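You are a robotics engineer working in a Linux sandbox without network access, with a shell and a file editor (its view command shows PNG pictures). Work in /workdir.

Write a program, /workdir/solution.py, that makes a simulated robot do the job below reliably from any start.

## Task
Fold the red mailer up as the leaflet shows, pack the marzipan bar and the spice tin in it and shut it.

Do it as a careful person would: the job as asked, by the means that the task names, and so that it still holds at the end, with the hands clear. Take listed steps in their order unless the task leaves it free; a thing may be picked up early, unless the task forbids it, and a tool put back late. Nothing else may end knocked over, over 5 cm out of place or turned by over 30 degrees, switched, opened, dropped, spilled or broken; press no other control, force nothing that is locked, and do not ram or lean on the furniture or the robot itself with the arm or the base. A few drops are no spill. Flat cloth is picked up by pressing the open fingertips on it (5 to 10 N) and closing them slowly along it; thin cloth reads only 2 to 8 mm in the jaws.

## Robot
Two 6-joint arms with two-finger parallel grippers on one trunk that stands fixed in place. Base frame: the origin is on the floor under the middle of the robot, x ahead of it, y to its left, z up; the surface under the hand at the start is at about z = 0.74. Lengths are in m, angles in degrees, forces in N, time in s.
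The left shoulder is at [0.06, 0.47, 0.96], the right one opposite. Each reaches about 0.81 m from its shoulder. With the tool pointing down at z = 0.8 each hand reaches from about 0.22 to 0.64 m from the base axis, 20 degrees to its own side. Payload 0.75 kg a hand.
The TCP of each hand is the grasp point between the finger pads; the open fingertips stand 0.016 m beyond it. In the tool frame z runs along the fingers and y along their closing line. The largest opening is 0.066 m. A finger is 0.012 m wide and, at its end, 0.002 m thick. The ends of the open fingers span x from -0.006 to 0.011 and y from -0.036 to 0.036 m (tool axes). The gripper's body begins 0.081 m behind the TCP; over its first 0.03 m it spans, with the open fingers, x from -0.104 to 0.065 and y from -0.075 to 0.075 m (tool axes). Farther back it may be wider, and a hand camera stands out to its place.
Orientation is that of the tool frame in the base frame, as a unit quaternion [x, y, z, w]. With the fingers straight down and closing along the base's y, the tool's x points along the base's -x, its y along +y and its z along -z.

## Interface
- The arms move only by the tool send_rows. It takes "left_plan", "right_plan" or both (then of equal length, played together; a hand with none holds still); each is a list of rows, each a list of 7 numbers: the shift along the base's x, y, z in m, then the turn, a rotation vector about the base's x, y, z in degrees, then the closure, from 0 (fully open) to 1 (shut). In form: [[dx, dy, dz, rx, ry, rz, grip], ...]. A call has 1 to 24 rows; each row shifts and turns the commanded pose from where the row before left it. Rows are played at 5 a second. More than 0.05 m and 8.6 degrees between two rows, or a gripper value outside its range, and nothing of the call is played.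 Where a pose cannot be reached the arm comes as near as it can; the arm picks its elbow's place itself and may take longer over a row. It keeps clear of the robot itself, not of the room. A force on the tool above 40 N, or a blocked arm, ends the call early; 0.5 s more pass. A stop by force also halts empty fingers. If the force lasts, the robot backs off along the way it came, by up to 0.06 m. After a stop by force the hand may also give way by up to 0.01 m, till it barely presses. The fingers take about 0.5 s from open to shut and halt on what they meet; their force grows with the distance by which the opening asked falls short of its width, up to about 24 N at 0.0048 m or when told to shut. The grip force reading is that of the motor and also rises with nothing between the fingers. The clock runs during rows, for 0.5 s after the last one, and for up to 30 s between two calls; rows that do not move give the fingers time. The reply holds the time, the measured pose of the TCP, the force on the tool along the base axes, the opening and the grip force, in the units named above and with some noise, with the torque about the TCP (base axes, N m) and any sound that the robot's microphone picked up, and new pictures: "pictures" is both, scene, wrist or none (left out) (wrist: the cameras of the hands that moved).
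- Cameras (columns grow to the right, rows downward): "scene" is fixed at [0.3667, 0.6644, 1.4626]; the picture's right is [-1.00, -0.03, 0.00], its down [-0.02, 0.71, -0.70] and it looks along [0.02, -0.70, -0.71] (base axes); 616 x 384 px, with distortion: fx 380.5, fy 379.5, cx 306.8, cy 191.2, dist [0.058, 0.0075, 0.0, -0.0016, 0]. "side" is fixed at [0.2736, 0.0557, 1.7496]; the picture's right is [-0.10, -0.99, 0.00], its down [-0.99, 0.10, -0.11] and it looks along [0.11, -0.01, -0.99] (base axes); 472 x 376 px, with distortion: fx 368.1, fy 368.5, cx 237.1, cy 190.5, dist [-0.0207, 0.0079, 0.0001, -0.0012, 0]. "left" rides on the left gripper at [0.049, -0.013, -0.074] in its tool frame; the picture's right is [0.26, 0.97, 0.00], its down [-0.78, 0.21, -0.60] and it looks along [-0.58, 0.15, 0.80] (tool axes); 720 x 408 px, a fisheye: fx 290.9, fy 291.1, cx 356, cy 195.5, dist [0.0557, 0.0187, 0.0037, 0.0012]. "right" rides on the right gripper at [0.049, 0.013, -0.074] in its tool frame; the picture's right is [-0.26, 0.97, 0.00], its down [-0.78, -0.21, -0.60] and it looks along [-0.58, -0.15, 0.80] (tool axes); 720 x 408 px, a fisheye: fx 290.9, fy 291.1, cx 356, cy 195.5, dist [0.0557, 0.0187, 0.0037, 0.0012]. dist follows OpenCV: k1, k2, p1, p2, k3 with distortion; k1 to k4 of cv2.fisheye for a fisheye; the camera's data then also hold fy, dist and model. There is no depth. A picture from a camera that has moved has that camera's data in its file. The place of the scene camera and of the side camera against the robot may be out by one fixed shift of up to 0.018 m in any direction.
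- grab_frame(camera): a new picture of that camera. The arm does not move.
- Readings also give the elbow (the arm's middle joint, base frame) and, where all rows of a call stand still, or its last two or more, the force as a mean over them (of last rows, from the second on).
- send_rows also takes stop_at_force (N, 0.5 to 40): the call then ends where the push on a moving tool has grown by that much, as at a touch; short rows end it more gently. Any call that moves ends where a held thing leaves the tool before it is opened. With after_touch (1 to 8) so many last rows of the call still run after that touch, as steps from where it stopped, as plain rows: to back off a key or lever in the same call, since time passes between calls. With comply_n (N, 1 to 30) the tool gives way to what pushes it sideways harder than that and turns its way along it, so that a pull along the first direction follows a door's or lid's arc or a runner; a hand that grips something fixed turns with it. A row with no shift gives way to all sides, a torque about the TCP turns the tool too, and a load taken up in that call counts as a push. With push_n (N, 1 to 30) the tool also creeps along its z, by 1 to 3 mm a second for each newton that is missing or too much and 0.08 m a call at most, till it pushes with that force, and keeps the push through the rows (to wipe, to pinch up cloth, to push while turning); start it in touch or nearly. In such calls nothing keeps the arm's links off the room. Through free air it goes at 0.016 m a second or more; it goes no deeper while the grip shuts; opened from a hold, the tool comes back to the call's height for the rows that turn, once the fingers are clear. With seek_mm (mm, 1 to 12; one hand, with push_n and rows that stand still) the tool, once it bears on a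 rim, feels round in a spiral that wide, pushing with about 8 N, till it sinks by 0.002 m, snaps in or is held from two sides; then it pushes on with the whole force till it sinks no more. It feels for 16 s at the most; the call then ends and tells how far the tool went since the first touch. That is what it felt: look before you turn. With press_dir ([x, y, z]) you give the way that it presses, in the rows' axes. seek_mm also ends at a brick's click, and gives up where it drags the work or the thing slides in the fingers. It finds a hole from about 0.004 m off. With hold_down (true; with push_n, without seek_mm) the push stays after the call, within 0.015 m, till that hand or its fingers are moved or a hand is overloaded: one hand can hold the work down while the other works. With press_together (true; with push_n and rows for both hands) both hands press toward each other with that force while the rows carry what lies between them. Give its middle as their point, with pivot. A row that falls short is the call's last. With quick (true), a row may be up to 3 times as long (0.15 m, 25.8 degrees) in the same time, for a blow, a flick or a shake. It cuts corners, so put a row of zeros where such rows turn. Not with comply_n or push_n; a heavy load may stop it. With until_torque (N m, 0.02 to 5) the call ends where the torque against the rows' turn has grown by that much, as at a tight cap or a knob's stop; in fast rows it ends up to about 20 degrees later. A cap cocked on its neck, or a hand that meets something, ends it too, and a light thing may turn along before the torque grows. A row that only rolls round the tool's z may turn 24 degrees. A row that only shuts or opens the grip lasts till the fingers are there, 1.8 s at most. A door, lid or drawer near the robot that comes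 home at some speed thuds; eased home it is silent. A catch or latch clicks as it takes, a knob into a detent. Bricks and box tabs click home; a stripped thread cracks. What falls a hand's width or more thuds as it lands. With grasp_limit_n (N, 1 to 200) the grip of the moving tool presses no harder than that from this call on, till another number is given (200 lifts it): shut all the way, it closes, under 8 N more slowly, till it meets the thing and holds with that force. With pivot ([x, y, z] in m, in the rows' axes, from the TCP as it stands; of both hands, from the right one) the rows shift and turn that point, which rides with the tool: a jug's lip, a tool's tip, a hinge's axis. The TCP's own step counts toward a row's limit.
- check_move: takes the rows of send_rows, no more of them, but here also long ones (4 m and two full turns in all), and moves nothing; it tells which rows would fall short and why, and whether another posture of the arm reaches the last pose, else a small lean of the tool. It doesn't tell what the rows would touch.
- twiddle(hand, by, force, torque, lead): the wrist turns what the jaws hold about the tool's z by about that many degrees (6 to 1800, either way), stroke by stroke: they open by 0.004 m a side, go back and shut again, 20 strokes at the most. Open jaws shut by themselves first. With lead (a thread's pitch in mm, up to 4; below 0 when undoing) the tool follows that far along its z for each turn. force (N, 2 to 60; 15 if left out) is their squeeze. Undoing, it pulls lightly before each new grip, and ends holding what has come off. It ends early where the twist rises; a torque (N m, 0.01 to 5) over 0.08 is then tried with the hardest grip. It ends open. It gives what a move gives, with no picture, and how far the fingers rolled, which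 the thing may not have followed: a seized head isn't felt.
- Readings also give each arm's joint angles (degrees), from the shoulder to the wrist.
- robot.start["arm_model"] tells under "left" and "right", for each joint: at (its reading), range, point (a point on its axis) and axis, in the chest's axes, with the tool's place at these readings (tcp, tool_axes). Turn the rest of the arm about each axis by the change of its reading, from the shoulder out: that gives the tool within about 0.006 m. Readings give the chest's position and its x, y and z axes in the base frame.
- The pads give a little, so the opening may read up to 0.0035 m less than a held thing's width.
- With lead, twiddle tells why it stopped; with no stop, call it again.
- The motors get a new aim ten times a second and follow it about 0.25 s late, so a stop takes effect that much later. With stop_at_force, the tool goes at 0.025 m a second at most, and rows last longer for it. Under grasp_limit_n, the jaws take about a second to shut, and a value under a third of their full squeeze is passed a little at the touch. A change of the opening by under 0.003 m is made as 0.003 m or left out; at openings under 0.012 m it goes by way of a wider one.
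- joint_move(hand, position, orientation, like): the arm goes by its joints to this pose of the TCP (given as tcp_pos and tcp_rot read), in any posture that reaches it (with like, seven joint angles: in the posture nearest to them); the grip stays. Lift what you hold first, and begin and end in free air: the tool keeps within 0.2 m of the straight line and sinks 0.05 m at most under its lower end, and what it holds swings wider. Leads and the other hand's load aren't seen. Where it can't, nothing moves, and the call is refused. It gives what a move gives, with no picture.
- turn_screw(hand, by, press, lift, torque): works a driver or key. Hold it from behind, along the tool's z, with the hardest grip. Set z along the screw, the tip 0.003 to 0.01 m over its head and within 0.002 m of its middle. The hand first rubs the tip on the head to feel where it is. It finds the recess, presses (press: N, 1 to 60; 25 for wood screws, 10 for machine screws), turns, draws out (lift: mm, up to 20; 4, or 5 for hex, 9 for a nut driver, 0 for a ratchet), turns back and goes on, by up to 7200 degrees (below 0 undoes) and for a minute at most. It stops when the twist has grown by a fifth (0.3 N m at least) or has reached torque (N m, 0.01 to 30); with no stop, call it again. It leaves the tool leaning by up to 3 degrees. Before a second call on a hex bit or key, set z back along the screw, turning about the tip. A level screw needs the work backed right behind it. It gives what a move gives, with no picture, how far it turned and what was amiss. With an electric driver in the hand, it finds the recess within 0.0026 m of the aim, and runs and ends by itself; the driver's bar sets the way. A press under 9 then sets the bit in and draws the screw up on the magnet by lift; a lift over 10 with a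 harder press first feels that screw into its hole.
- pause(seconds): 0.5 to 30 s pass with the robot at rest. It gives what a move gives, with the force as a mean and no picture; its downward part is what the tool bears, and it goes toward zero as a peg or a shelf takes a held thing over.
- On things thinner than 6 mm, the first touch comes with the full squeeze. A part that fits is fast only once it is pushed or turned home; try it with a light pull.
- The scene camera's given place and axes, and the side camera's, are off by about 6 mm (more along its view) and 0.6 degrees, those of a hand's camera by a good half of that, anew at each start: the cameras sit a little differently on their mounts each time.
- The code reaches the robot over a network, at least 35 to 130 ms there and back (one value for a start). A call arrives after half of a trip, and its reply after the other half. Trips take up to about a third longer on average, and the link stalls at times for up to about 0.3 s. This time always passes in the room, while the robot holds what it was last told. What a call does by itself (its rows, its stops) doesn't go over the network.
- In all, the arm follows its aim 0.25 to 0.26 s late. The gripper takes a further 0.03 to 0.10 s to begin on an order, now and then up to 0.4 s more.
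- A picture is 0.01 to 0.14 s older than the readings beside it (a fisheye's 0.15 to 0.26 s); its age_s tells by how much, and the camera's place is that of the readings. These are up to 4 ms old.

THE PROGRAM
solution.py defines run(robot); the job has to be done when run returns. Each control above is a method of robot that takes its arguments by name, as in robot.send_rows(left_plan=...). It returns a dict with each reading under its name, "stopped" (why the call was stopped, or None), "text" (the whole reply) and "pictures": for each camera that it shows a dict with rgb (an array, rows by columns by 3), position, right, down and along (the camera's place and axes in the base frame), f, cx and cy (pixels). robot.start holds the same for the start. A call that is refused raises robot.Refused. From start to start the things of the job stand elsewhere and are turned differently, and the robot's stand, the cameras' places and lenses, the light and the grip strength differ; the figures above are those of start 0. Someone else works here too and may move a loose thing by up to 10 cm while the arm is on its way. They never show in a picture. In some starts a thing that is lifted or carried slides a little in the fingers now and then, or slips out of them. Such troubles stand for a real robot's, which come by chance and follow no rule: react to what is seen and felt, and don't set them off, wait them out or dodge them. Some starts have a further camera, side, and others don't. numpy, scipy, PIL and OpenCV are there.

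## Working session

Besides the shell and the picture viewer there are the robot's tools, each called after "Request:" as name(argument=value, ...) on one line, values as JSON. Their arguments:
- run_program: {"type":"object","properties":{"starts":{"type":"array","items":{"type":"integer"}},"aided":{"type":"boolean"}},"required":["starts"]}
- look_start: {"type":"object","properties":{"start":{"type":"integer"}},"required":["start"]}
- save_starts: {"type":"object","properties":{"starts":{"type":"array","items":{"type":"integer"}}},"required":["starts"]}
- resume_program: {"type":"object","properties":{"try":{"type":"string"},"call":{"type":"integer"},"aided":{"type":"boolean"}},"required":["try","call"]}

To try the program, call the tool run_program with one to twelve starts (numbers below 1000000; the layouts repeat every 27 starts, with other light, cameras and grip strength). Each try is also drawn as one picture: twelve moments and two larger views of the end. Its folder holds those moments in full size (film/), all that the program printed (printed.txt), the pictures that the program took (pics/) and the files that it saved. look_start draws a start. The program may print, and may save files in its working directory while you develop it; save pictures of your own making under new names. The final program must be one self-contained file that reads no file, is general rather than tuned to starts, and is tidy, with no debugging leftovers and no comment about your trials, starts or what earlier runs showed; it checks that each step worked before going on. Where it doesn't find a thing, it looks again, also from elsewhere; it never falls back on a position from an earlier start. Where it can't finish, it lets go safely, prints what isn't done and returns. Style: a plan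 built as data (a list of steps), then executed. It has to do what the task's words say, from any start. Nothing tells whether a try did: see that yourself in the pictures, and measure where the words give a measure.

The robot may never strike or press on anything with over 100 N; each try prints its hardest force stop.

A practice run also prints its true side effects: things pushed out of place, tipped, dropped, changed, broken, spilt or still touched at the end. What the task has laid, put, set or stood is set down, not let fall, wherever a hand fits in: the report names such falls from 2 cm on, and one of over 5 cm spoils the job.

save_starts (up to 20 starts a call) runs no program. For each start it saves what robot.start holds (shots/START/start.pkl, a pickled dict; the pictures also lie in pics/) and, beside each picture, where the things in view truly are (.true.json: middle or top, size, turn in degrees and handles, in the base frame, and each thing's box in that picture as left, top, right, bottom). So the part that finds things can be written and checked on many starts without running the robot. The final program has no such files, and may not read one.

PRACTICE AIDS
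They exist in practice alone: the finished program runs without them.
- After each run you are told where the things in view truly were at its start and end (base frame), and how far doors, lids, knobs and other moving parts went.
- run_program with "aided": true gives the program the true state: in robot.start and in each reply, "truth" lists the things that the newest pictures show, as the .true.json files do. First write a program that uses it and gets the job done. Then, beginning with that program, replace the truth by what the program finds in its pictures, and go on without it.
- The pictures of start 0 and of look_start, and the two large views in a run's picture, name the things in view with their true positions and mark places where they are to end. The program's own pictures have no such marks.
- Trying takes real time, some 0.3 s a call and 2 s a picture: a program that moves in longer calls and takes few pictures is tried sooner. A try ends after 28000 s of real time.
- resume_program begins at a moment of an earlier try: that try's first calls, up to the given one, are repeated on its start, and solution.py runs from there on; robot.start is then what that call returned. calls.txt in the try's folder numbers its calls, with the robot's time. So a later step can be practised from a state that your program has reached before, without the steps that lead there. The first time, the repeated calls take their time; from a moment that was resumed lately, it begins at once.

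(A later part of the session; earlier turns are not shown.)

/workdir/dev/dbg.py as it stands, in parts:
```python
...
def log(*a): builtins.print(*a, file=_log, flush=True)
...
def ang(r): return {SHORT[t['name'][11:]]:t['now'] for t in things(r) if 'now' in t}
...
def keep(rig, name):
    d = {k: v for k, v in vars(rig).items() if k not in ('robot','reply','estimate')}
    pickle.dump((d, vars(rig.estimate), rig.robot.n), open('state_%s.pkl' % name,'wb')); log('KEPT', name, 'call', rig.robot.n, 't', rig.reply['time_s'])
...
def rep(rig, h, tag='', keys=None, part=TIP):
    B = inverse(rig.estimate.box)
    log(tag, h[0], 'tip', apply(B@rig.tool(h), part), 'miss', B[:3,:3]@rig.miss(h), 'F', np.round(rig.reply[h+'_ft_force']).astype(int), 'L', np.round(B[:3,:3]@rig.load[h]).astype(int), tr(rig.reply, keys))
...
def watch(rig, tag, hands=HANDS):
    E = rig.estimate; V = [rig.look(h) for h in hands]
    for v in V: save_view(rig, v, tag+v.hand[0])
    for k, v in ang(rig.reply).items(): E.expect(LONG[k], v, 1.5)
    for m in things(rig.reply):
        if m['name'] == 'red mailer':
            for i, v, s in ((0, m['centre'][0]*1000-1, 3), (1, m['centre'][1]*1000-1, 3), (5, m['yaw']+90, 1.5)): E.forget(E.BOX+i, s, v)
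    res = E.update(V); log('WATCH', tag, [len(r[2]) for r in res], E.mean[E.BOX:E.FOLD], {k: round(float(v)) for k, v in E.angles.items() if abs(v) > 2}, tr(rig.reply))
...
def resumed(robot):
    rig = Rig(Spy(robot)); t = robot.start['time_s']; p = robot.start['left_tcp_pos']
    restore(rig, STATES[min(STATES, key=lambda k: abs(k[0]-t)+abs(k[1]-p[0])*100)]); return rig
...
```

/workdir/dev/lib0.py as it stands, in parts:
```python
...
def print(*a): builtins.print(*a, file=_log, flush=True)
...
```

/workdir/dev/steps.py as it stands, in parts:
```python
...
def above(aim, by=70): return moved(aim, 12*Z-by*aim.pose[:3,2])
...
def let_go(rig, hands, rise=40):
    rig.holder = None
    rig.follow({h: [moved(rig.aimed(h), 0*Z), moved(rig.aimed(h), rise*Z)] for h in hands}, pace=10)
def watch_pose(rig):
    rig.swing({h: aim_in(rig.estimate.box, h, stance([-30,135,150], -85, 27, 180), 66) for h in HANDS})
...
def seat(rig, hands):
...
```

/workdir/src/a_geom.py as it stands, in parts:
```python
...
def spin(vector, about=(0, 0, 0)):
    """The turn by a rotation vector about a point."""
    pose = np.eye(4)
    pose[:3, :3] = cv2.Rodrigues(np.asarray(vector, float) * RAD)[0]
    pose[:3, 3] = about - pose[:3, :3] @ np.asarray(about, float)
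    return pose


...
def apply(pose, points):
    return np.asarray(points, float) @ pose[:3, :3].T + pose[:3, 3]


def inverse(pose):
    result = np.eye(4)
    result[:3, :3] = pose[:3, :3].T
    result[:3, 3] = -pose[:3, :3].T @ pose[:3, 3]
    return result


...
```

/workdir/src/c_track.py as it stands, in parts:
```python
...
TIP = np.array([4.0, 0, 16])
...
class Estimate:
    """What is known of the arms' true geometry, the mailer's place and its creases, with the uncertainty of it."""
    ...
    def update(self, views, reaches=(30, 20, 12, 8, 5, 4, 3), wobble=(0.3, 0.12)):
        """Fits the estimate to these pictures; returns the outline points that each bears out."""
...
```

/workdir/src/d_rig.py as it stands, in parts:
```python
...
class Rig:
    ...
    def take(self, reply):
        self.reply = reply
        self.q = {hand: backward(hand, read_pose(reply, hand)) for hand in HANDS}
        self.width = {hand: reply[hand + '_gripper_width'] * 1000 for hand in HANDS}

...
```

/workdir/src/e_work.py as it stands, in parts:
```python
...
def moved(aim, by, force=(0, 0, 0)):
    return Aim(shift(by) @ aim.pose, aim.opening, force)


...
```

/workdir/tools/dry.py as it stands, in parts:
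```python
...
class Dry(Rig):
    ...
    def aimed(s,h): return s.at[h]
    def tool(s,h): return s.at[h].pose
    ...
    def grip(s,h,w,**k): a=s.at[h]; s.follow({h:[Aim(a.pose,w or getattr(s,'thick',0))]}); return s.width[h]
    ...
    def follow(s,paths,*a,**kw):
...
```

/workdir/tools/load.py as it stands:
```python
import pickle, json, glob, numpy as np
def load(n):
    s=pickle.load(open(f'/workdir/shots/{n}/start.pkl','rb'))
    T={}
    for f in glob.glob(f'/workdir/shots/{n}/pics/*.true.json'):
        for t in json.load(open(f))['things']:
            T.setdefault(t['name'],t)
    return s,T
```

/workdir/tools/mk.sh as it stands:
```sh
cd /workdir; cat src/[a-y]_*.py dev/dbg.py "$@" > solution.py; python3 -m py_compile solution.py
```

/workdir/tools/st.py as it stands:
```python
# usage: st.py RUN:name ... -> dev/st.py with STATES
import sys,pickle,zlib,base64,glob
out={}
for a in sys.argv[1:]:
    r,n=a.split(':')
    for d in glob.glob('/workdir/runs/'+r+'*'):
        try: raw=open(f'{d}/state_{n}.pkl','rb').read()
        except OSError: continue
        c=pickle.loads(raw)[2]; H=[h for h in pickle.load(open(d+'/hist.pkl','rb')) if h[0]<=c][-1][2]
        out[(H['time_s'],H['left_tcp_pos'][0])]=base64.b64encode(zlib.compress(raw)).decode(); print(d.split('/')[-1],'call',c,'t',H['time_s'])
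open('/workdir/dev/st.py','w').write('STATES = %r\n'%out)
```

View /workdir/out/a.png

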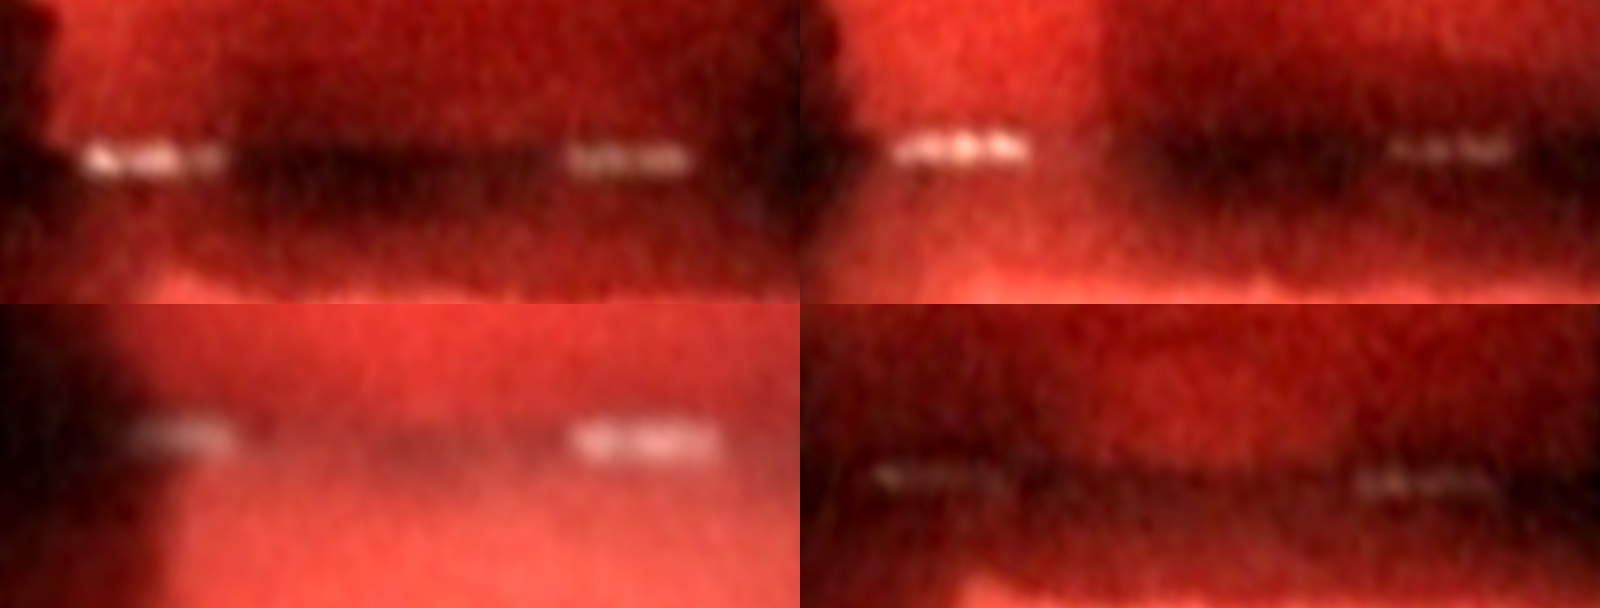

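```bash
cd /workdir; cat > dev/x4.py <<'E'
def run(robot):
    rig = resumed(robot); h = 'left'; keys = ['F','B','Lo','Lt','Li']
    a = rig.aimed(h); B = rig.estimate.box
    last = moved(a, B[:3,:3]@[0,3,0]); last.opening = 0
    last.pose = spin(B[:3,0]*-6, apply(last.pose, TIP))@last.pose
    log('axis', (inverse(B)@a.pose)[:3,2]*100, (inverse(B)@last.pose)[:3,2]*100)
    rig.follow({h: [last]}, grasp_limit_n=9); rig.grip(h, 0); rep(rig,h,'pinch w%.1f f%.1f' % (rig.width[h], rig.reply['left_gripper_force']),keys)
    for f in (6,10,14,18,22):
        rig.follow({h: [moved(last, 0*Z, -f*Z)]*3}); rep(rig,h,'push %d w%.1f' % (f, rig.width[h]),keys)
        if ang(rig.reply)['Lt'] > 86: break
    rig.take(rig.robot.pause(seconds=4)); rep(rig,h,'held',keys)
    rig.follow({h: [moved(last, 0*Z)]*2}); rep(rig,h,'eased',keys)
    rig.grip(h, 30, grasp_limit_n=200); rep(rig,h,'open',keys); last.opening = 30
    rig.follow({h: [above(last, 110)]}, pace=12); rep(rig,h,'away',keys)
    let_go(rig, ['right'], 10); rig.follow({'right': [above(rig.aimed('right'), 100)]}, pace=15)
    watch_pose(rig); watch(rig, 'left'); seat(rig, ['left']); watch_pose(rig); watch(rig, 'seated'); keep(rig, 'seated')
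E
python3 tools/st.py 041:rollleft; bash tools/mk.sh dev/st.py dev/steps.py dev/x4.py; python3 - <<'E'
exec(open('/workdir/tools/env.py').read())
d,e,n=pickle.load(open('runs/041_start5/state_rollleft.pkl','rb')); E=Estimate(e['mounts']); vars(E).update(e)
P=inverse(E.box)@E.tool('left',d['goal']['left']); print(P[:3,:3], apply(P,TIP), d['opening'])
E
```

```text
041_start5 call 411 t 724.2
[[-0.92 -0.    0.39]
 [ 0.01  1.    0.02]
 [-0.39  0.02 -0.92]] [-8.   88.99 20.19] {'left': np.float64(21.427515572840342), 'right': np.float64(0.0)}
```

```bash
cd /workdir && ls src dev tools && wc -l src/* dev/* && cat dev/x4.py && cat tools/mk.sh
```

```text
dev:
blank.py
cam.py
dbg.py
e1.py
e2.py
e3.py
e4.py
e5.py
e6.py
e7.py
kin.py
lib0.py
st.py
state.py
steps.py
tips.py
x1.py
x2.py
x3.py
x4.py
x5.py
x6.py

src:
a_geom.py
b_card.py
c_track.py
d_rig.py
e_work.py

tools:
check.py
common.py
d.sh
dry.py
env.py
f.py
h.py
lg.sh
load.py
mk.sh
q.py
s.py
st.py
state.py
tips.py
v.sh
   131 src/a_geom.py
    77 src/b_card.py
   225 src/c_track.py
   197 src/d_rig.py
    31 src/e_work.py
    43 dev/blank.py
    30 dev/cam.py
    75 dev/dbg.py
    12 dev/e1.py
    15 dev/e2.py
    15 dev/e3.py
    10 dev/e4.py
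    17 dev/e5.py
    29 dev/e6.py
    21 dev/e7.py
    34 dev/kin.py
    54 dev/lib0.py
     1 dev/st.py
     3 dev/state.py
   265 dev/steps.py
    28 dev/tips.py
    31 dev/x1.py
    18 dev/x2.py
    50 dev/x3.py
    16 dev/x4.py
    28 dev/x5.py
    16 dev/x6.py
  1472 total
def run(robot):
    rig = resumed(robot); h = 'left'; keys = ['F','B','Lo','Lt','Li']
    a = rig.aimed(h); B = rig.estimate.box
    last = moved(a, B[:3,:3]@[0,3,0]); last.opening = 0
    last.pose = spin(B[:3,0]*-6, apply(last.pose, TIP))@last.pose
    log('axis', (inverse(B)@a.pose)[:3,2]*100, (inverse(B)@last.pose)[:3,2]*100)
    rig.follow({h: [last]}, grasp_limit_n=9); rig.grip(h, 0); rep(rig,h,'pinch w%.1f f%.1f' % (rig.width[h], rig.reply['left_gripper_force']),keys)
    for f in (6,10,14,18,22):
        rig.follow({h: [moved(last, 0*Z, -f*Z)]*3}); rep(rig,h,'push %d w%.1f' % (f, rig.width[h]),keys)
        if ang(rig.reply)['Lt'] > 86: break
    rig.take(rig.robot.pause(seconds=4)); rep(rig,h,'held',keys)
    rig.follow({h: [moved(last, 0*Z)]*2}); rep(rig,h,'eased',keys)
    rig.grip(h, 30, grasp_limit_n=200); rep(rig,h,'open',keys); last.opening = 30
    rig.follow({h: [above(last, 110)]}, pace=12); rep(rig,h,'away',keys)
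    let_go(rig, ['right'], 10); rig.follow({'right': [above(rig.aimed('right'), 100)]}, pace=15)
    watch_pose(rig); watch(rig, 'left'); seat(rig, ['left']); watch_pose(rig); watch(rig, 'seated'); keep(rig, 'seated')
cd /workdir; cat src/[a-y]_*.py dev/dbg.py "$@" > solution.py; python3 -m py_compile solution.py
```

```bash
cd /workdir && cat dev/steps.py
```

```text
HOLD = 17
KEYS = ['B','lid','Lw','Lbe','F']
def lower(opening): return np.array([4, opening/2, 16.])
def upper(opening): return np.array([4, -opening/2, 16.])
def on(panel, x, y, z=0, **angles): return apply(fold_up({k.replace('_',' '): v for k, v in angles.items()})[panel], [x,y,z])
def press_down(rig, holds, force):
    rig.follow({h: [moved(a, 10*Z), moved(a, 4*Z), a]+[moved(a, 0*Z, -force*s*Z) for s in (0.3,0.55,0.8,1)] for h, a in holds.items()}, pace=8)
def above(aim, by=70): return moved(aim, 12*Z-by*aim.pose[:3,2])
def hold(rig, hand, aim, force=HOLD):
    press_down(rig, {hand: aim}, force); rig.holder = hand
def let_go(rig, hands, rise=40):
    rig.holder = None
    rig.follow({h: [moved(rig.aimed(h), 0*Z), moved(rig.aimed(h), rise*Z)] for h in hands}, pace=10)
def watch_pose(rig):
    rig.swing({h: aim_in(rig.estimate.box, h, stance([-30,135,150], -85, 27, 180), 66) for h in HANDS})
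def drag(rig, goal, frame, spot):
    E = rig.estimate; B = E.box
    down = {h: aim_in(frame, h, spot) for h in HANDS}
    rig.swing({h: moved(a, 40*Z) for h, a in down.items()})
    press_down(rig, down, 8)
    tips = {h: apply(inverse(B)@down[h].pose, TIP) for h in HANDS}
    rig.drive({h: [moved(down[h], apply(blend(B, goal, s), tips[h])-apply(B, tips[h]), -8*Z) for s in (0.25,0.5,0.75,1,1,1,1)] for h in HANDS}, 7, pace=7, rows=4)
    for h in HANDS: rep(rig, h, 'drag', ['B'])
    E.mean[E.BOX:E.BOX+2] = goal[:2,3]; E.mean[E.BOX+5] = rotation_vector(goal)[2]; E.loosen(5, 2)
    let_go(rig, HANDS)
def lift_edge(rig, hand, hinge, width, keys, under, opening, dip=76, push=6.5, lift=3, most=45, roll=-90, aside=0):
    """hinge: frame whose y points from the crease to the edge; under: azimuth, dip and roll of the finger that goes under"""
    frame = rig.estimate.box@sided(hand, hinge)
    at = lambda y, z, f=(0,0,0), x=0: aim_in(frame, hand, stance([x,y,z], -90, dip, roll, 15), 30, f)
    low = lambda y, z, f=(0,0,0): aim_in(frame, hand, stance([aside,y,z], *under, opening/2), opening, f)
    tip = lambda roll=roll, below=15: apply(sided(hand, inverse(frame)@rig.tool(hand)), TIP-Y*below*np.sign(roll))
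    for attempt in range(3):
        rig.swing({hand: at(width+8, 45)})
        rig.follow({hand: [at(width+4, 6)]}, pace=10); rig.settle([hand])
        rig.follow({hand: [at(width+3, 0.5), at(width+3, 0.5, (0,0,-1.5))]}, pace=3)
        z0 = tip()[2]; log('down', tip())
        rig.follow({hand: [at(width-1, z0, (0,-push,0))]*3}, pace=1.5)
        x, r = tip()[:2]; log('seat', tip(), tr(rig.reply, keys))
        arc = lambda a, r, f, up=0: at(r*cos(a), z0+r*sin(a), apply(spin(X*a), [0,-f,up]), x)
        out = []
        for a in np.array([0.06,0.18,0.35,0.55,0.77,1])*most:
            rig.drive({hand: [arc(a, r, push, lift*min(1, a/7))]}, lift, pace=4, rows=5)
            t = tip()-z0*Z; reached = np.arctan2(t[2],t[1])/RAD
            out.append('(%.1f %.1f a%.1f %s)' % (t[0]-x, np.hypot(t[1],t[2])-r, reached, tr(rig.reply, keys[:1]).split('=')[-1]))
            if np.hypot(t[1],t[2]) < r-6: break
        log('arc', *out)
        rig.follow({hand: [arc(a*.7,r,3), arc(a*.6,r+10,0), at(r+18, z0+40)]}, pace=6)
        rig.swing({hand: low(r+18, z0+35)})
        rig.follow({hand: [low(r+10, z0+10), low(r+5, z0+4)]}, pace=8); rig.settle([hand])
        log('off', tip(under[2], opening/2), tr(rig.reply, keys))
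        rig.drive({hand: [low(r-6, z0+3.5)]}, 4, pace=3)
        rig.follow({hand: [low(r-6, z0, (0,0,-2))]}, pace=2)
        t = tip(under[2], opening/2); log('under', t, tr(rig.reply, keys))
        if t[1] < r-3 and t[2] < z0+1.6 or rig.reply is None: return z0
        rig.follow({hand: [low(r+5, z0+6), low(r+18, z0+35)]}, pace=6)
    raise Trouble('edge')
def get_under(rig, hand, low, width, depth, spot, force, keys, by=11, height=3.5):
    """low(y, z): aim of the finger that goes under an edge at y = width"""
    E = rig.estimate; B = E.box; helper = other(hand); A = {k: E.angles[k] for k in ('back','lid')}; give = max(0, A['back']-73) if E.angles['right outer'] < 60 else 0; by += give
    def at(turn, off):
        a = aim_in(B, helper, stance(apply(spin(Y*turn,[57,0,0]), on('lid',195,25,CARD+off, **A)), -30,52,-20)); return a
    rig.swing({helper: at(0,45), hand: low(width+20,35)})
    rig.follow({helper: [at(0,8), at(0,0), at(by/2,0), at(by,0)], hand: [low(width+12,10), low(width+8,height+1)]}, pace=7)
    rig.settle([hand]); rep(rig, hand, 'tipped', keys)
    rig.follow({hand: [low(width-depth,height)]}, pace=4); rep(rig, hand, 'in', keys)
    rig.follow({helper: [at(by/2,0), at(0,0), at(0,45)]}, pace=8)
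    rig.swing({helper: above(spot, 90)}); rep(rig, hand, 'rested', keys)
    hold(rig, helper, spot, force); rep(rig, hand, 'held', keys); E.expect('back', A['back']-give, 3); E.loosen(4, 1.5); watch(rig, 'under')
def behind(b, r, y, phi, gam):
    u=np.array([cos(b),0,sin(b)]); n=np.array([sin(b),0,-cos(b)]); s=cos(gam)*(cos(phi)*Y+sin(phi)*n)+sin(gam)*u
    return tool_at(np.array([56.5,y,1.4])+r*u+1.4*n,-s,-u,LOWER)
def back1(rig):
    E = rig.estimate; B = E.box; L = lambda *a: aim_in(B, 'left', *a); R = lambda *a: aim_in(B, 'right', *a)
    spot = R(resting(175,45, -60, 55, -65))
    rig.swing({'right': above(spot)}); hold(rig, 'right', spot, 14)
    z0 = 1+lift_edge(rig, 'left', shift([186,87,0]), 52.2, ['Lw'], (-90,35,-90), 66)
    spot = R(resting(-32,44, -71, 46, -105))
    let_go(rig, ['right'], 25); rig.follow({'right': [moved(spot, 25*Z)]}, pace=15); hold(rig, 'right', spot)
    K = [(3,125,112,-35,0),(8,110,84,-32,0),(20,88,80,-25,5),(45,80,80,-10,12),(70,78,80,3,18),(90,72,80,14,20),(107,68,80,30,22)]
    P = [folded(L(behind(*k), 66), back=k[0], left_wing=max(12,-k[3])) for k in K]
    rig.drive({'left': [folded(L(stance([186,128,z0+2.5], -90, 35, below=33), 66), left_wing=15)]}, 4, pace=3); rep(rig,'left','under',KEYS,LOWER)
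    rig.drive({'left': P}, 10, pace=7); rep(rig,'left','top',KEYS,LOWER)
    rig.drive({'left': [P[-2], P[-3]]}, 10, pace=10)
    rig.follow({'left': [folded(L(behind(44,80,80,-8,12), 66), back=52), L(behind(44,80,160,-8,12), 66), L(behind(60,120,200,-10,30), 66)]}, pace=10); rep(rig,'left','rest',KEYS,LOWER)
    let_go(rig, ['right'])
    E.expect('back', 50, 6); E.expect('lid', 1, 3); E.expect('left wing', 12, 5); E.expect('left back ear', 0, 3); E.loosen(2,1)
def crease(rig, h, aim, way, keys, force=10, wait=12):
    for f in (force*0.6, force):
        rig.follow({h: [moved(aim, 0*Z, f*way)]*2}); rep(rig,h,'crease',keys)
    rig.take(rig.robot.pause(seconds=wait)); rep(rig,h,'held',keys)
def back2(rig, top=143):
    E = rig.estimate; B = E.box; L = lambda *a: aim_in(B, 'left', *a); R = lambda *a: aim_in(B, 'right', *a)
    spot = R(resting(-38,-10, -5, 43, 75))
    rig.swing({'right': moved(spot, 40*Z), 'left': L(behind(50,100,200,-5,20), 66)})
    hold(rig, 'right', spot)
    rig.follow({'left': [L(behind(44,74,160,-6,14), 66), L(behind(44,70,80,-6,14), 66)]}, pace=10)
    K = [(54,68,80,-6,14),(70,64,80,3,18),(90,62,80,18,22),(105,61,80,32,22),(124,58,78,48,22),(135,56,76,60,20),(top,55,76,66,15)]
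    P = [folded(L(behind(*k), 66), back=k[0]) for k in K]
    rig.drive({'left': P[:5]}, 16, pace=7); rep(rig,'left','124',KEYS,LOWER)
    rig.drive({'left': P[3::-1]}, 16, pace=12); rep(rig,'left','off',KEYS,LOWER)
    spot = R(resting(-106,-20, -20, 43, 75))
    let_go(rig, ['right'], 12); rig.follow({'right': [moved(spot, 12*Z)]}, pace=15); hold(rig, 'right', spot, 14)
    rig.drive({'left': P[1:]}, 8, pace=8); rep(rig,'left','top',KEYS,LOWER)
    crease(rig, 'left', P[-1], B[:3,:3]@[-0.4,0,-0.9], KEYS)
    rig.follow({'left': P[4:1:-1]}, pace=12)
    rig.follow({'left': [folded(L(behind(64,64,80,0,18), 66), back=78), L(behind(64,90,170,0,18), 66)]}, pace=10); rep(rig,'left','rest',KEYS,LOWER)
    let_go(rig, ['right']); E.expect('back', 86, 6); E.expect('lid', 0, 3); E.loosen(2,1)
def front(rig, h='right', y=-18, top=144, az=-5, roll=90, SP=(28,77,-85,42.5,120)):
    E = rig.estimate; B = E.box; L = lambda *a: aim_in(B, h, *a); R = lambda *a: aim_in(B, other(h), *a)
    keys = ['F','B','Lfe','Rfe']; part = lower(44) if (h == 'left') == (roll < 0) else upper(44)
    spot = R(resting(*SP))
    get_under(rig, h, lambda r, z: L(stance([-56.5-r,y,z], az, 54, roll, 33), 66), 60, 17, spot, 16, keys); B = E.box
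    at = lambda p, dip, w=44: L(stance(p, az, dip, roll, below=w/2), w)
    K = [(20,47,52),(45,48,52),(70,51,52),(95,52,52),(120,52,54),(140,52,56),(top,52,58)]
    P = [folded(at(on('front', -56.5-r, y, front=b), dip), front=b) for b, r, dip in K]
    rig.drive({h: P}, 8, pace=7); rep(rig,h,'top',keys,part)
    crease(rig, h, P[-1], B[:3,:3]@[0.45,0,-0.9], keys, 11)
    rig.follow({h: P[5:2:-1]}, pace=12)
    rig.follow({h: [folded(at(on('front', -108.5, y, front=64), 52), front=78), moved(at(on('front', -108.5, y, front=64), 52), [-20,0,50])]}, pace=10); rep(rig,h,'rest',keys,part)
    let_go(rig, [other(h)], 10); rig.follow({other(h): [above(spot)]}, pace=15); need(rig,'F',70); E.expect('front', 86, 6); E.loosen(2,1)
def square(rig):
    E = rig.estimate
    drag(rig, shift([335,0,TABLE]), shift(E.box[:3,3]), resting(40,85, -70, 55, -65)); watch_pose(rig); watch(rig, 'A'); keep(rig, 'A')
def first(rig):
    E = rig.estimate
    back1(rig); watch_pose(rig); watch(rig, 'half'); keep(rig, 'half')
    drag(rig, shift([472,0,TABLE])@spin(Z*15), E.box, resting(-28,130, -90, 55, -110)); watch_pose(rig); watch(rig, 'B'); keep(rig, 'B')
def walls(rig):
    back2(rig); watch_pose(rig); watch(rig, 'back'); keep(rig, 'back')
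    front(rig); watch_pose(rig); watch(rig, 'walls'); keep(rig, 'walls')

CENTRE = (14,30,-48,71,-143)
def ear(rig, h, which, top=156):
    E = rig.estimate; B = E.box; L = lambda *a: aim_in(B, h, *a); name = 'left %s ear' % which; own = '%s %s ear' % (h, which)
    keys = ['F','B',h[0].upper()+'fe',h[0].upper()+'be']; s = 1 if which == 'back' else -1; wall = E.angles[which]
    def at(psi, turn, dip, lean=0, d=38, r=22, off=1.5):
        p = on(name, s*(56.5+r), 95+d, -off, **{which: wall+lean, name: psi})
        return folded(L(stance(p, -90+s*turn, dip, 90)), **{own: psi, which: wall+lean})
    psi = min(0, E.angles[own]); start = at(psi,psi-6 if s > 0 else psi,42,0,36,22,32 if s > 0 else 24)
    rig.swing({h: above(start, 60)}); rig.follow({h: [start]}, pace=12)
    K = [(25,-4 if s > 0 else 0,42,4),(55,0,42,4),(90,4,42,0),(120,8,42,-3),(140,11,42,-6),(top,15,42,-9)]
    rig.drive({h: [at(*k) for k in K+K[-1:]]}, 8, pace=7); rep(rig,h,'top',keys)
    rig.take(rig.robot.pause(seconds=6))
    out = at(76,0,44,0,38,24); out.folds[own] = 92
    rig.follow({h: [at(*K[3]), out, moved(out, B[:3,:3]@[0,(30 if h == 'left' else -30),40])]}, pace=10); rep(rig,h,'rest',keys)
    need(rig, keys[2+(s>0)], 65); E.expect(own, 92, 8)
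def ears(rig, order=('back','front')):
    E = rig.estimate
    for h in HANDS[::-1]:
        spot = aim_in(E.box, other(h), resting(*CENTRE))
        rig.swing({other(h): above(spot, 90), h: aim_in(E.box, h, stance([0,190,90], -90, 45, 90))}); hold(rig, other(h), spot, 13); watch(rig, 'ear'+h)
        for which in order: ear(rig, h, which)
        shot(rig)
        let_go(rig, [other(h)], 10); rig.follow({other(h): [above(spot, 90)]}, pace=15); E.loosen(2,1)
        watch_pose(rig); watch(rig, 'ears'+h); keep(rig, 'ears'+h)
def to_c(rig):
    drag(rig, shift([412,0,TABLE]), rig.estimate.box, resting(0,132, -90, 55, 120)); watch_pose(rig); watch(rig, 'C'); keep(rig, 'C')

def chain(phi, theta):
    top = np.interp(theta, (0,20,45,135,150,180), (0,11,33,122,115,90))
    return {'left outer': phi, 'left top': top, 'left inner': theta-top}
def knee(rig, h, x=-25, roll=-90, az=-90, SP=(-9,-110,-78,60,187), top=120):
    E = rig.estimate; B = E.box; L = lambda *a: aim_in(B, h, *a); H = h[0].upper()
    keys = ['F','B',H+'o',H+'t',H+'i',H+'fe',H+'be']
    fold = lambda a, phi, theta: folded(a, **{k.replace('left', h): v for k, v in chain(phi, theta).items()})
    spot = aim_in(B, other(h), resting(*SP))
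    shut = lambda p, dip=43: L(stance(p, az, dip, roll), 0)
    near = aim_in(B, other(h), resting(SP[0], -85, *SP[2:]))
    get_under(rig, h, lambda r, z: shut([x,r,z]), 228, 8, near, 14, keys, by=17); B = E.box; spot = aim_in(B, other(h), resting(*SP))
    at = lambda theta, s, x, dip, phi=0: fold(shut(on('left inner', x, 168+s, -1.5, **chain(phi, theta)), dip), phi, theta)
    for k in ((10,50,x,43,3),(25,48,x,43,12),(45,46,-15,43,24),(55,45,-10,43,48)):
        rig.drive({h: [at(*k)]}, 8, pace=7); rep(rig,h,'set %d' % k[4],keys)
    rig.follow({h: [at(30,46,-12,43,28), at(18,46,-15,43,15)]}, pace=10); rep(rig,h,'back',keys)
    let_go(rig, [other(h)], 12); rig.follow({other(h): [moved(spot, 14*Z)]}, pace=8); hold(rig, other(h), spot, 15); rep(rig,h,'held',keys)
    K = [(45,46,-15,43,12),(62,45,-10,43,16),(80,45,-5,43,19),(100,45,0,45,19),(top,45,0,48,17)]
    for k in K+K[-1:]:
        rig.drive({h: [at(*k)]}, 8, pace=6); rep(rig,h,'knee %d' % k[0],keys)
    rig.take(rig.robot.pause(seconds=4))
    rig.follow({h: [at(*K[3]), at(*K[2]), fold(at(45,45,0,45,8),10,62), moved(at(40,45,0,45,8), 25*Z)]}, pace=10); rep(rig,h,'rest',keys)
    let_go(rig, [other(h)], 5); rig.follow({other(h): [above(spot, 100)]}, pace=15)
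    for k, v in chain(15,65).items(): E.expect(k.replace('left', h), v, 6)
    E.loosen(2,1)
def side(rig, h, tilt=(0,23), x=-8, roll=-90, az=-90, SP=(9,30,-42,65,-135)):
    E = rig.estimate; B = E.box; L = lambda *a: aim_in(B, h, *a); H = h[0].upper()
    keys = ['F','B',H+'o',H+'t',H+'i',H+'fe',H+'be']
    fold = lambda a, phi, theta: folded(a, **{k.replace('left', h): v for k, v in chain(phi, theta).items()})
    spot = aim_in(B, other(h), resting(*SP))
    def straddle(phi, theta, r, s, off=0):
        a, b = on('left outer', x, 98.3+r, -off, **chain(phi, theta)), on('left inner', x, 168+s, -0.5, **chain(phi, theta))
        a[2] = max(a[2], 3); across = unit(a-b); mid = (a+b)/2
        dip = np.degrees(np.arctan2(across[1], -across[2])); pose = stance(mid, -90, dip, roll)
        return fold(L(spin(-across*np.interp(dip, (42,72), tilt), mid)@pose, min(66, np.linalg.norm(a-b))), phi, theta)
    start = fold(moved(straddle(26,110,60,43,16), B[:3,:3]@[0,(72 if h == 'left' else -72),0]), 12, 62)
    rig.swing({other(h): above(spot, 90), h: L(stance([0,230,130], -90, 45, -90))}); hold(rig, other(h), spot, 14)
    if h == 'right': erect(rig, h); keep(rig, 'erect')
    rig.swing({h: L(stance([-30,230,130], -80, 50, -80))}); rig.swing({h: above(start, 70)})
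    rig.follow({h: [start]}, pace=10); rig.settle([h])
    for k in ((26,110,60,43,16),(38,106,54,42,2),(60,88,55,43),(80,72,55,44),(89,68,55,44),(90,95,50,45),(90,120,35,45),(90,145,24,45),(90,165,19,45)):
        rig.drive({h: [straddle(*k)]}, 8, pace=6); rep(rig,h,str(k[:2]),keys)
    shot(rig); keep(rig, 'roll'+h)
    last = straddle(90,180,18,45); last.opening = 0
    rig.follow({h: [last]*4}, pace=2); rep(rig,h,'pinch w%.1f' % rig.width[h],keys); log(rig.reply and rig.reply['text']); keep(rig, 'pinch'+h)
    last = moved(last, 0*Z); last.opening = 30
    rig.follow({h: [last]*3}); rep(rig,h,'open',keys)
    rig.follow({h: [above(last, 110)]}, pace=12); rep(rig,h,'away',keys)
    let_go(rig, [other(h)], 10); rig.follow({other(h): [above(spot, 90)]}, pace=15); E.loosen(2,1)
    for k in chain(0,0): E.expect(k.replace('left', h), 90, 3)

def park(rig, h, name):
    t = [t for t in things(rig.reply) if t['name'] == name][0]; s = 1 if h == 'left' else -1
    yaw = (t['yaw']+90) % 180-90
    at = lambda p, yaw, z, w: Aim(tool_at([*p[:2], TABLE+z], -Z, -heading(yaw, 0)), w)
    p = np.array(t['centre'])*1000; goal = [300, s*375]
    rig.swing({h: at(p, yaw, 60, 66)}); rig.follow({h: [at(p, yaw, 25, 66)]}, pace=12); rig.settle([h])
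    rig.follow({h: [at(p, yaw, 5, 66)]}); rig.grip(h, 0, grasp_limit_n=5 if s > 0 else 12); log('grasp', rig.width[h], rig.reply[h+'_gripper_force'])
    rig.follow({h: [at(p, yaw, 17, 0), at(goal, -s*90, 17, 0), at(goal, -s*90, 5, 0)]}, pace=10); log('down', rig.miss(h), rig.width[h])
    rig.grip(h, 66, grasp_limit_n=200); rig.follow({h: [at(goal, -s*90, 70, 66)]}, pace=12)
    rig.look(h); log([t for t in things(rig.reply) if t['name'] == name])
def erect(rig, h):
    E = rig.estimate; B = E.box; L = lambda *a: aim_in(B, h, *a); keys = ['F','B','lid']
    wing = E.angles[h+' wing']
    at = lambda b: folded(L(stance(on('left wing', 190, 112, -1.5, back=b, left_wing=wing), -105, 25, -90)), back=max(b, 73))
    rig.swing({h: above(at(60), 50)}); rig.follow({h: [at(60), at(75), at(85), at(91)]}, pace=8); rep(rig,h,'back',keys)
    rig.follow({h: [at(80), above(at(75), 70)]}, pace=8)
    at = lambda b: folded(L(stance(on('front', -108, 55, -1.5, front=b), -50, 70, -46)), front=max(b, 73))
    rig.swing({h: L(stance([-40,170,130], -60, 55, -70))})
    rig.swing({h: above(at(52), 50)}); rig.follow({h: [at(52), at(75), at(85), at(93)]}, pace=6); rep(rig,h,'front',keys)
    rig.follow({h: [at(75), above(at(70), 60)]}, pace=8); rep(rig,h,'erect',keys)
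    E.expect('front', 86, 3); E.expect('back', 86, 3)

def seat(rig, hands):
    E = rig.estimate; B = E.box
    spots = {h: aim_in(B, h, stance([-5,83,69], -90, 24, -90)) for h in hands}
    rig.swing({h: moved(a, 45*Z) for h, a in spots.items()})
    keys = ['F','B','Lo','Lt','Li','Ro','Rt','Ri']
    press_down(rig, spots, 5); rep(rig, hands[0], 'seat 5', keys)
    for f in (10, 15):
        rig.follow({h: [moved(a, 0*Z, -f*Z)]*3 for h, a in spots.items()}); rep(rig, hands[0], 'seat %d' % f, keys)
    rig.take(rig.robot.pause(seconds=5)); rep(rig, hands[0], 'held', keys)
    let_go(rig, hands, 50); rep(rig, hands[0], 'rest', keys)
def truth_of(rig, name, cams=('scene','side')):
    for c in cams:
        for t in things(rig.robot.grab_frame(camera=c)):
            if t['name'] == name: return np.array(t['centre'])*1000, t['yaw']
def pack(rig, h, name):
    E = rig.estimate; tin = name == 'spice tin'; s = 1 if h == 'left' else -1
    p, yaw = truth_of(rig, name) if rig.reply else ([300,s*375], 90)
    side_ = heading(yaw, 0); side_ *= np.sign(side_[1])*s
    lean = 12 if tin else 0
    def at(z, w): return Aim(spin(np.cross(side_, Z)*-lean, [*p[:2], TABLE+z])@tool_at([*p[:2], TABLE+z], -Z, side_), w)
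    rig.swing({h: at(90, 66), other(h): aim_in(E.box, other(h), stance([-60,260,150], -90, 60, -90), 66)}); rig.follow({h: [at(25, 66)]}, pace=12); rig.settle([h])
    if rig.reply: save_view(rig, rig.look(h), 'item')
    rig.follow({h: [at(5, 66)]}); w = rig.grip(h, 0, grasp_limit_n=12 if tin else 5); log('grasp', w)
    B = E.box; rig.thick = 53 if tin else 45
    def put(z, w=0):
        if tin: pose = spin(Y*-lean, [0,0,z])@tool_at([0,0,z], -Z, X)
        else: pose = spin(Y*-14, [8,0,z])@tool_at([8,0,z], -Z, Y)
        return Aim(B@pose, w)
    low = CARD+5 if tin else CARD+18+5+5.5
    rig.follow({h: [at(120, 0)]}, pace=15); rig.follow({h: [moved(put(120), B[:3,:3]@[-25,s*130,0]), moved(put(110), B[:3,:3]@[-8,0,0]), put(low+15)]}, pace=15); rig.settle([h])
    if rig.reply: save_view(rig, rig.look(h), 'held')
    rig.follow({h: [put(low), moved(put(low), 0*Z, -2*Z)]}, pace=4); rep(rig, h, 'down w%.1f' % rig.width[h])
    rig.grip(h, 66 if tin else 56, grasp_limit_n=200)
    rig.follow({h: [above(put(low, rig.opening[h] if rig.reply else 56), 100)]}, pace=12)
    if rig.reply: log(truth_of(rig, name, (h,'side')), tr(rig.reply, ['F','B','lid']))
```

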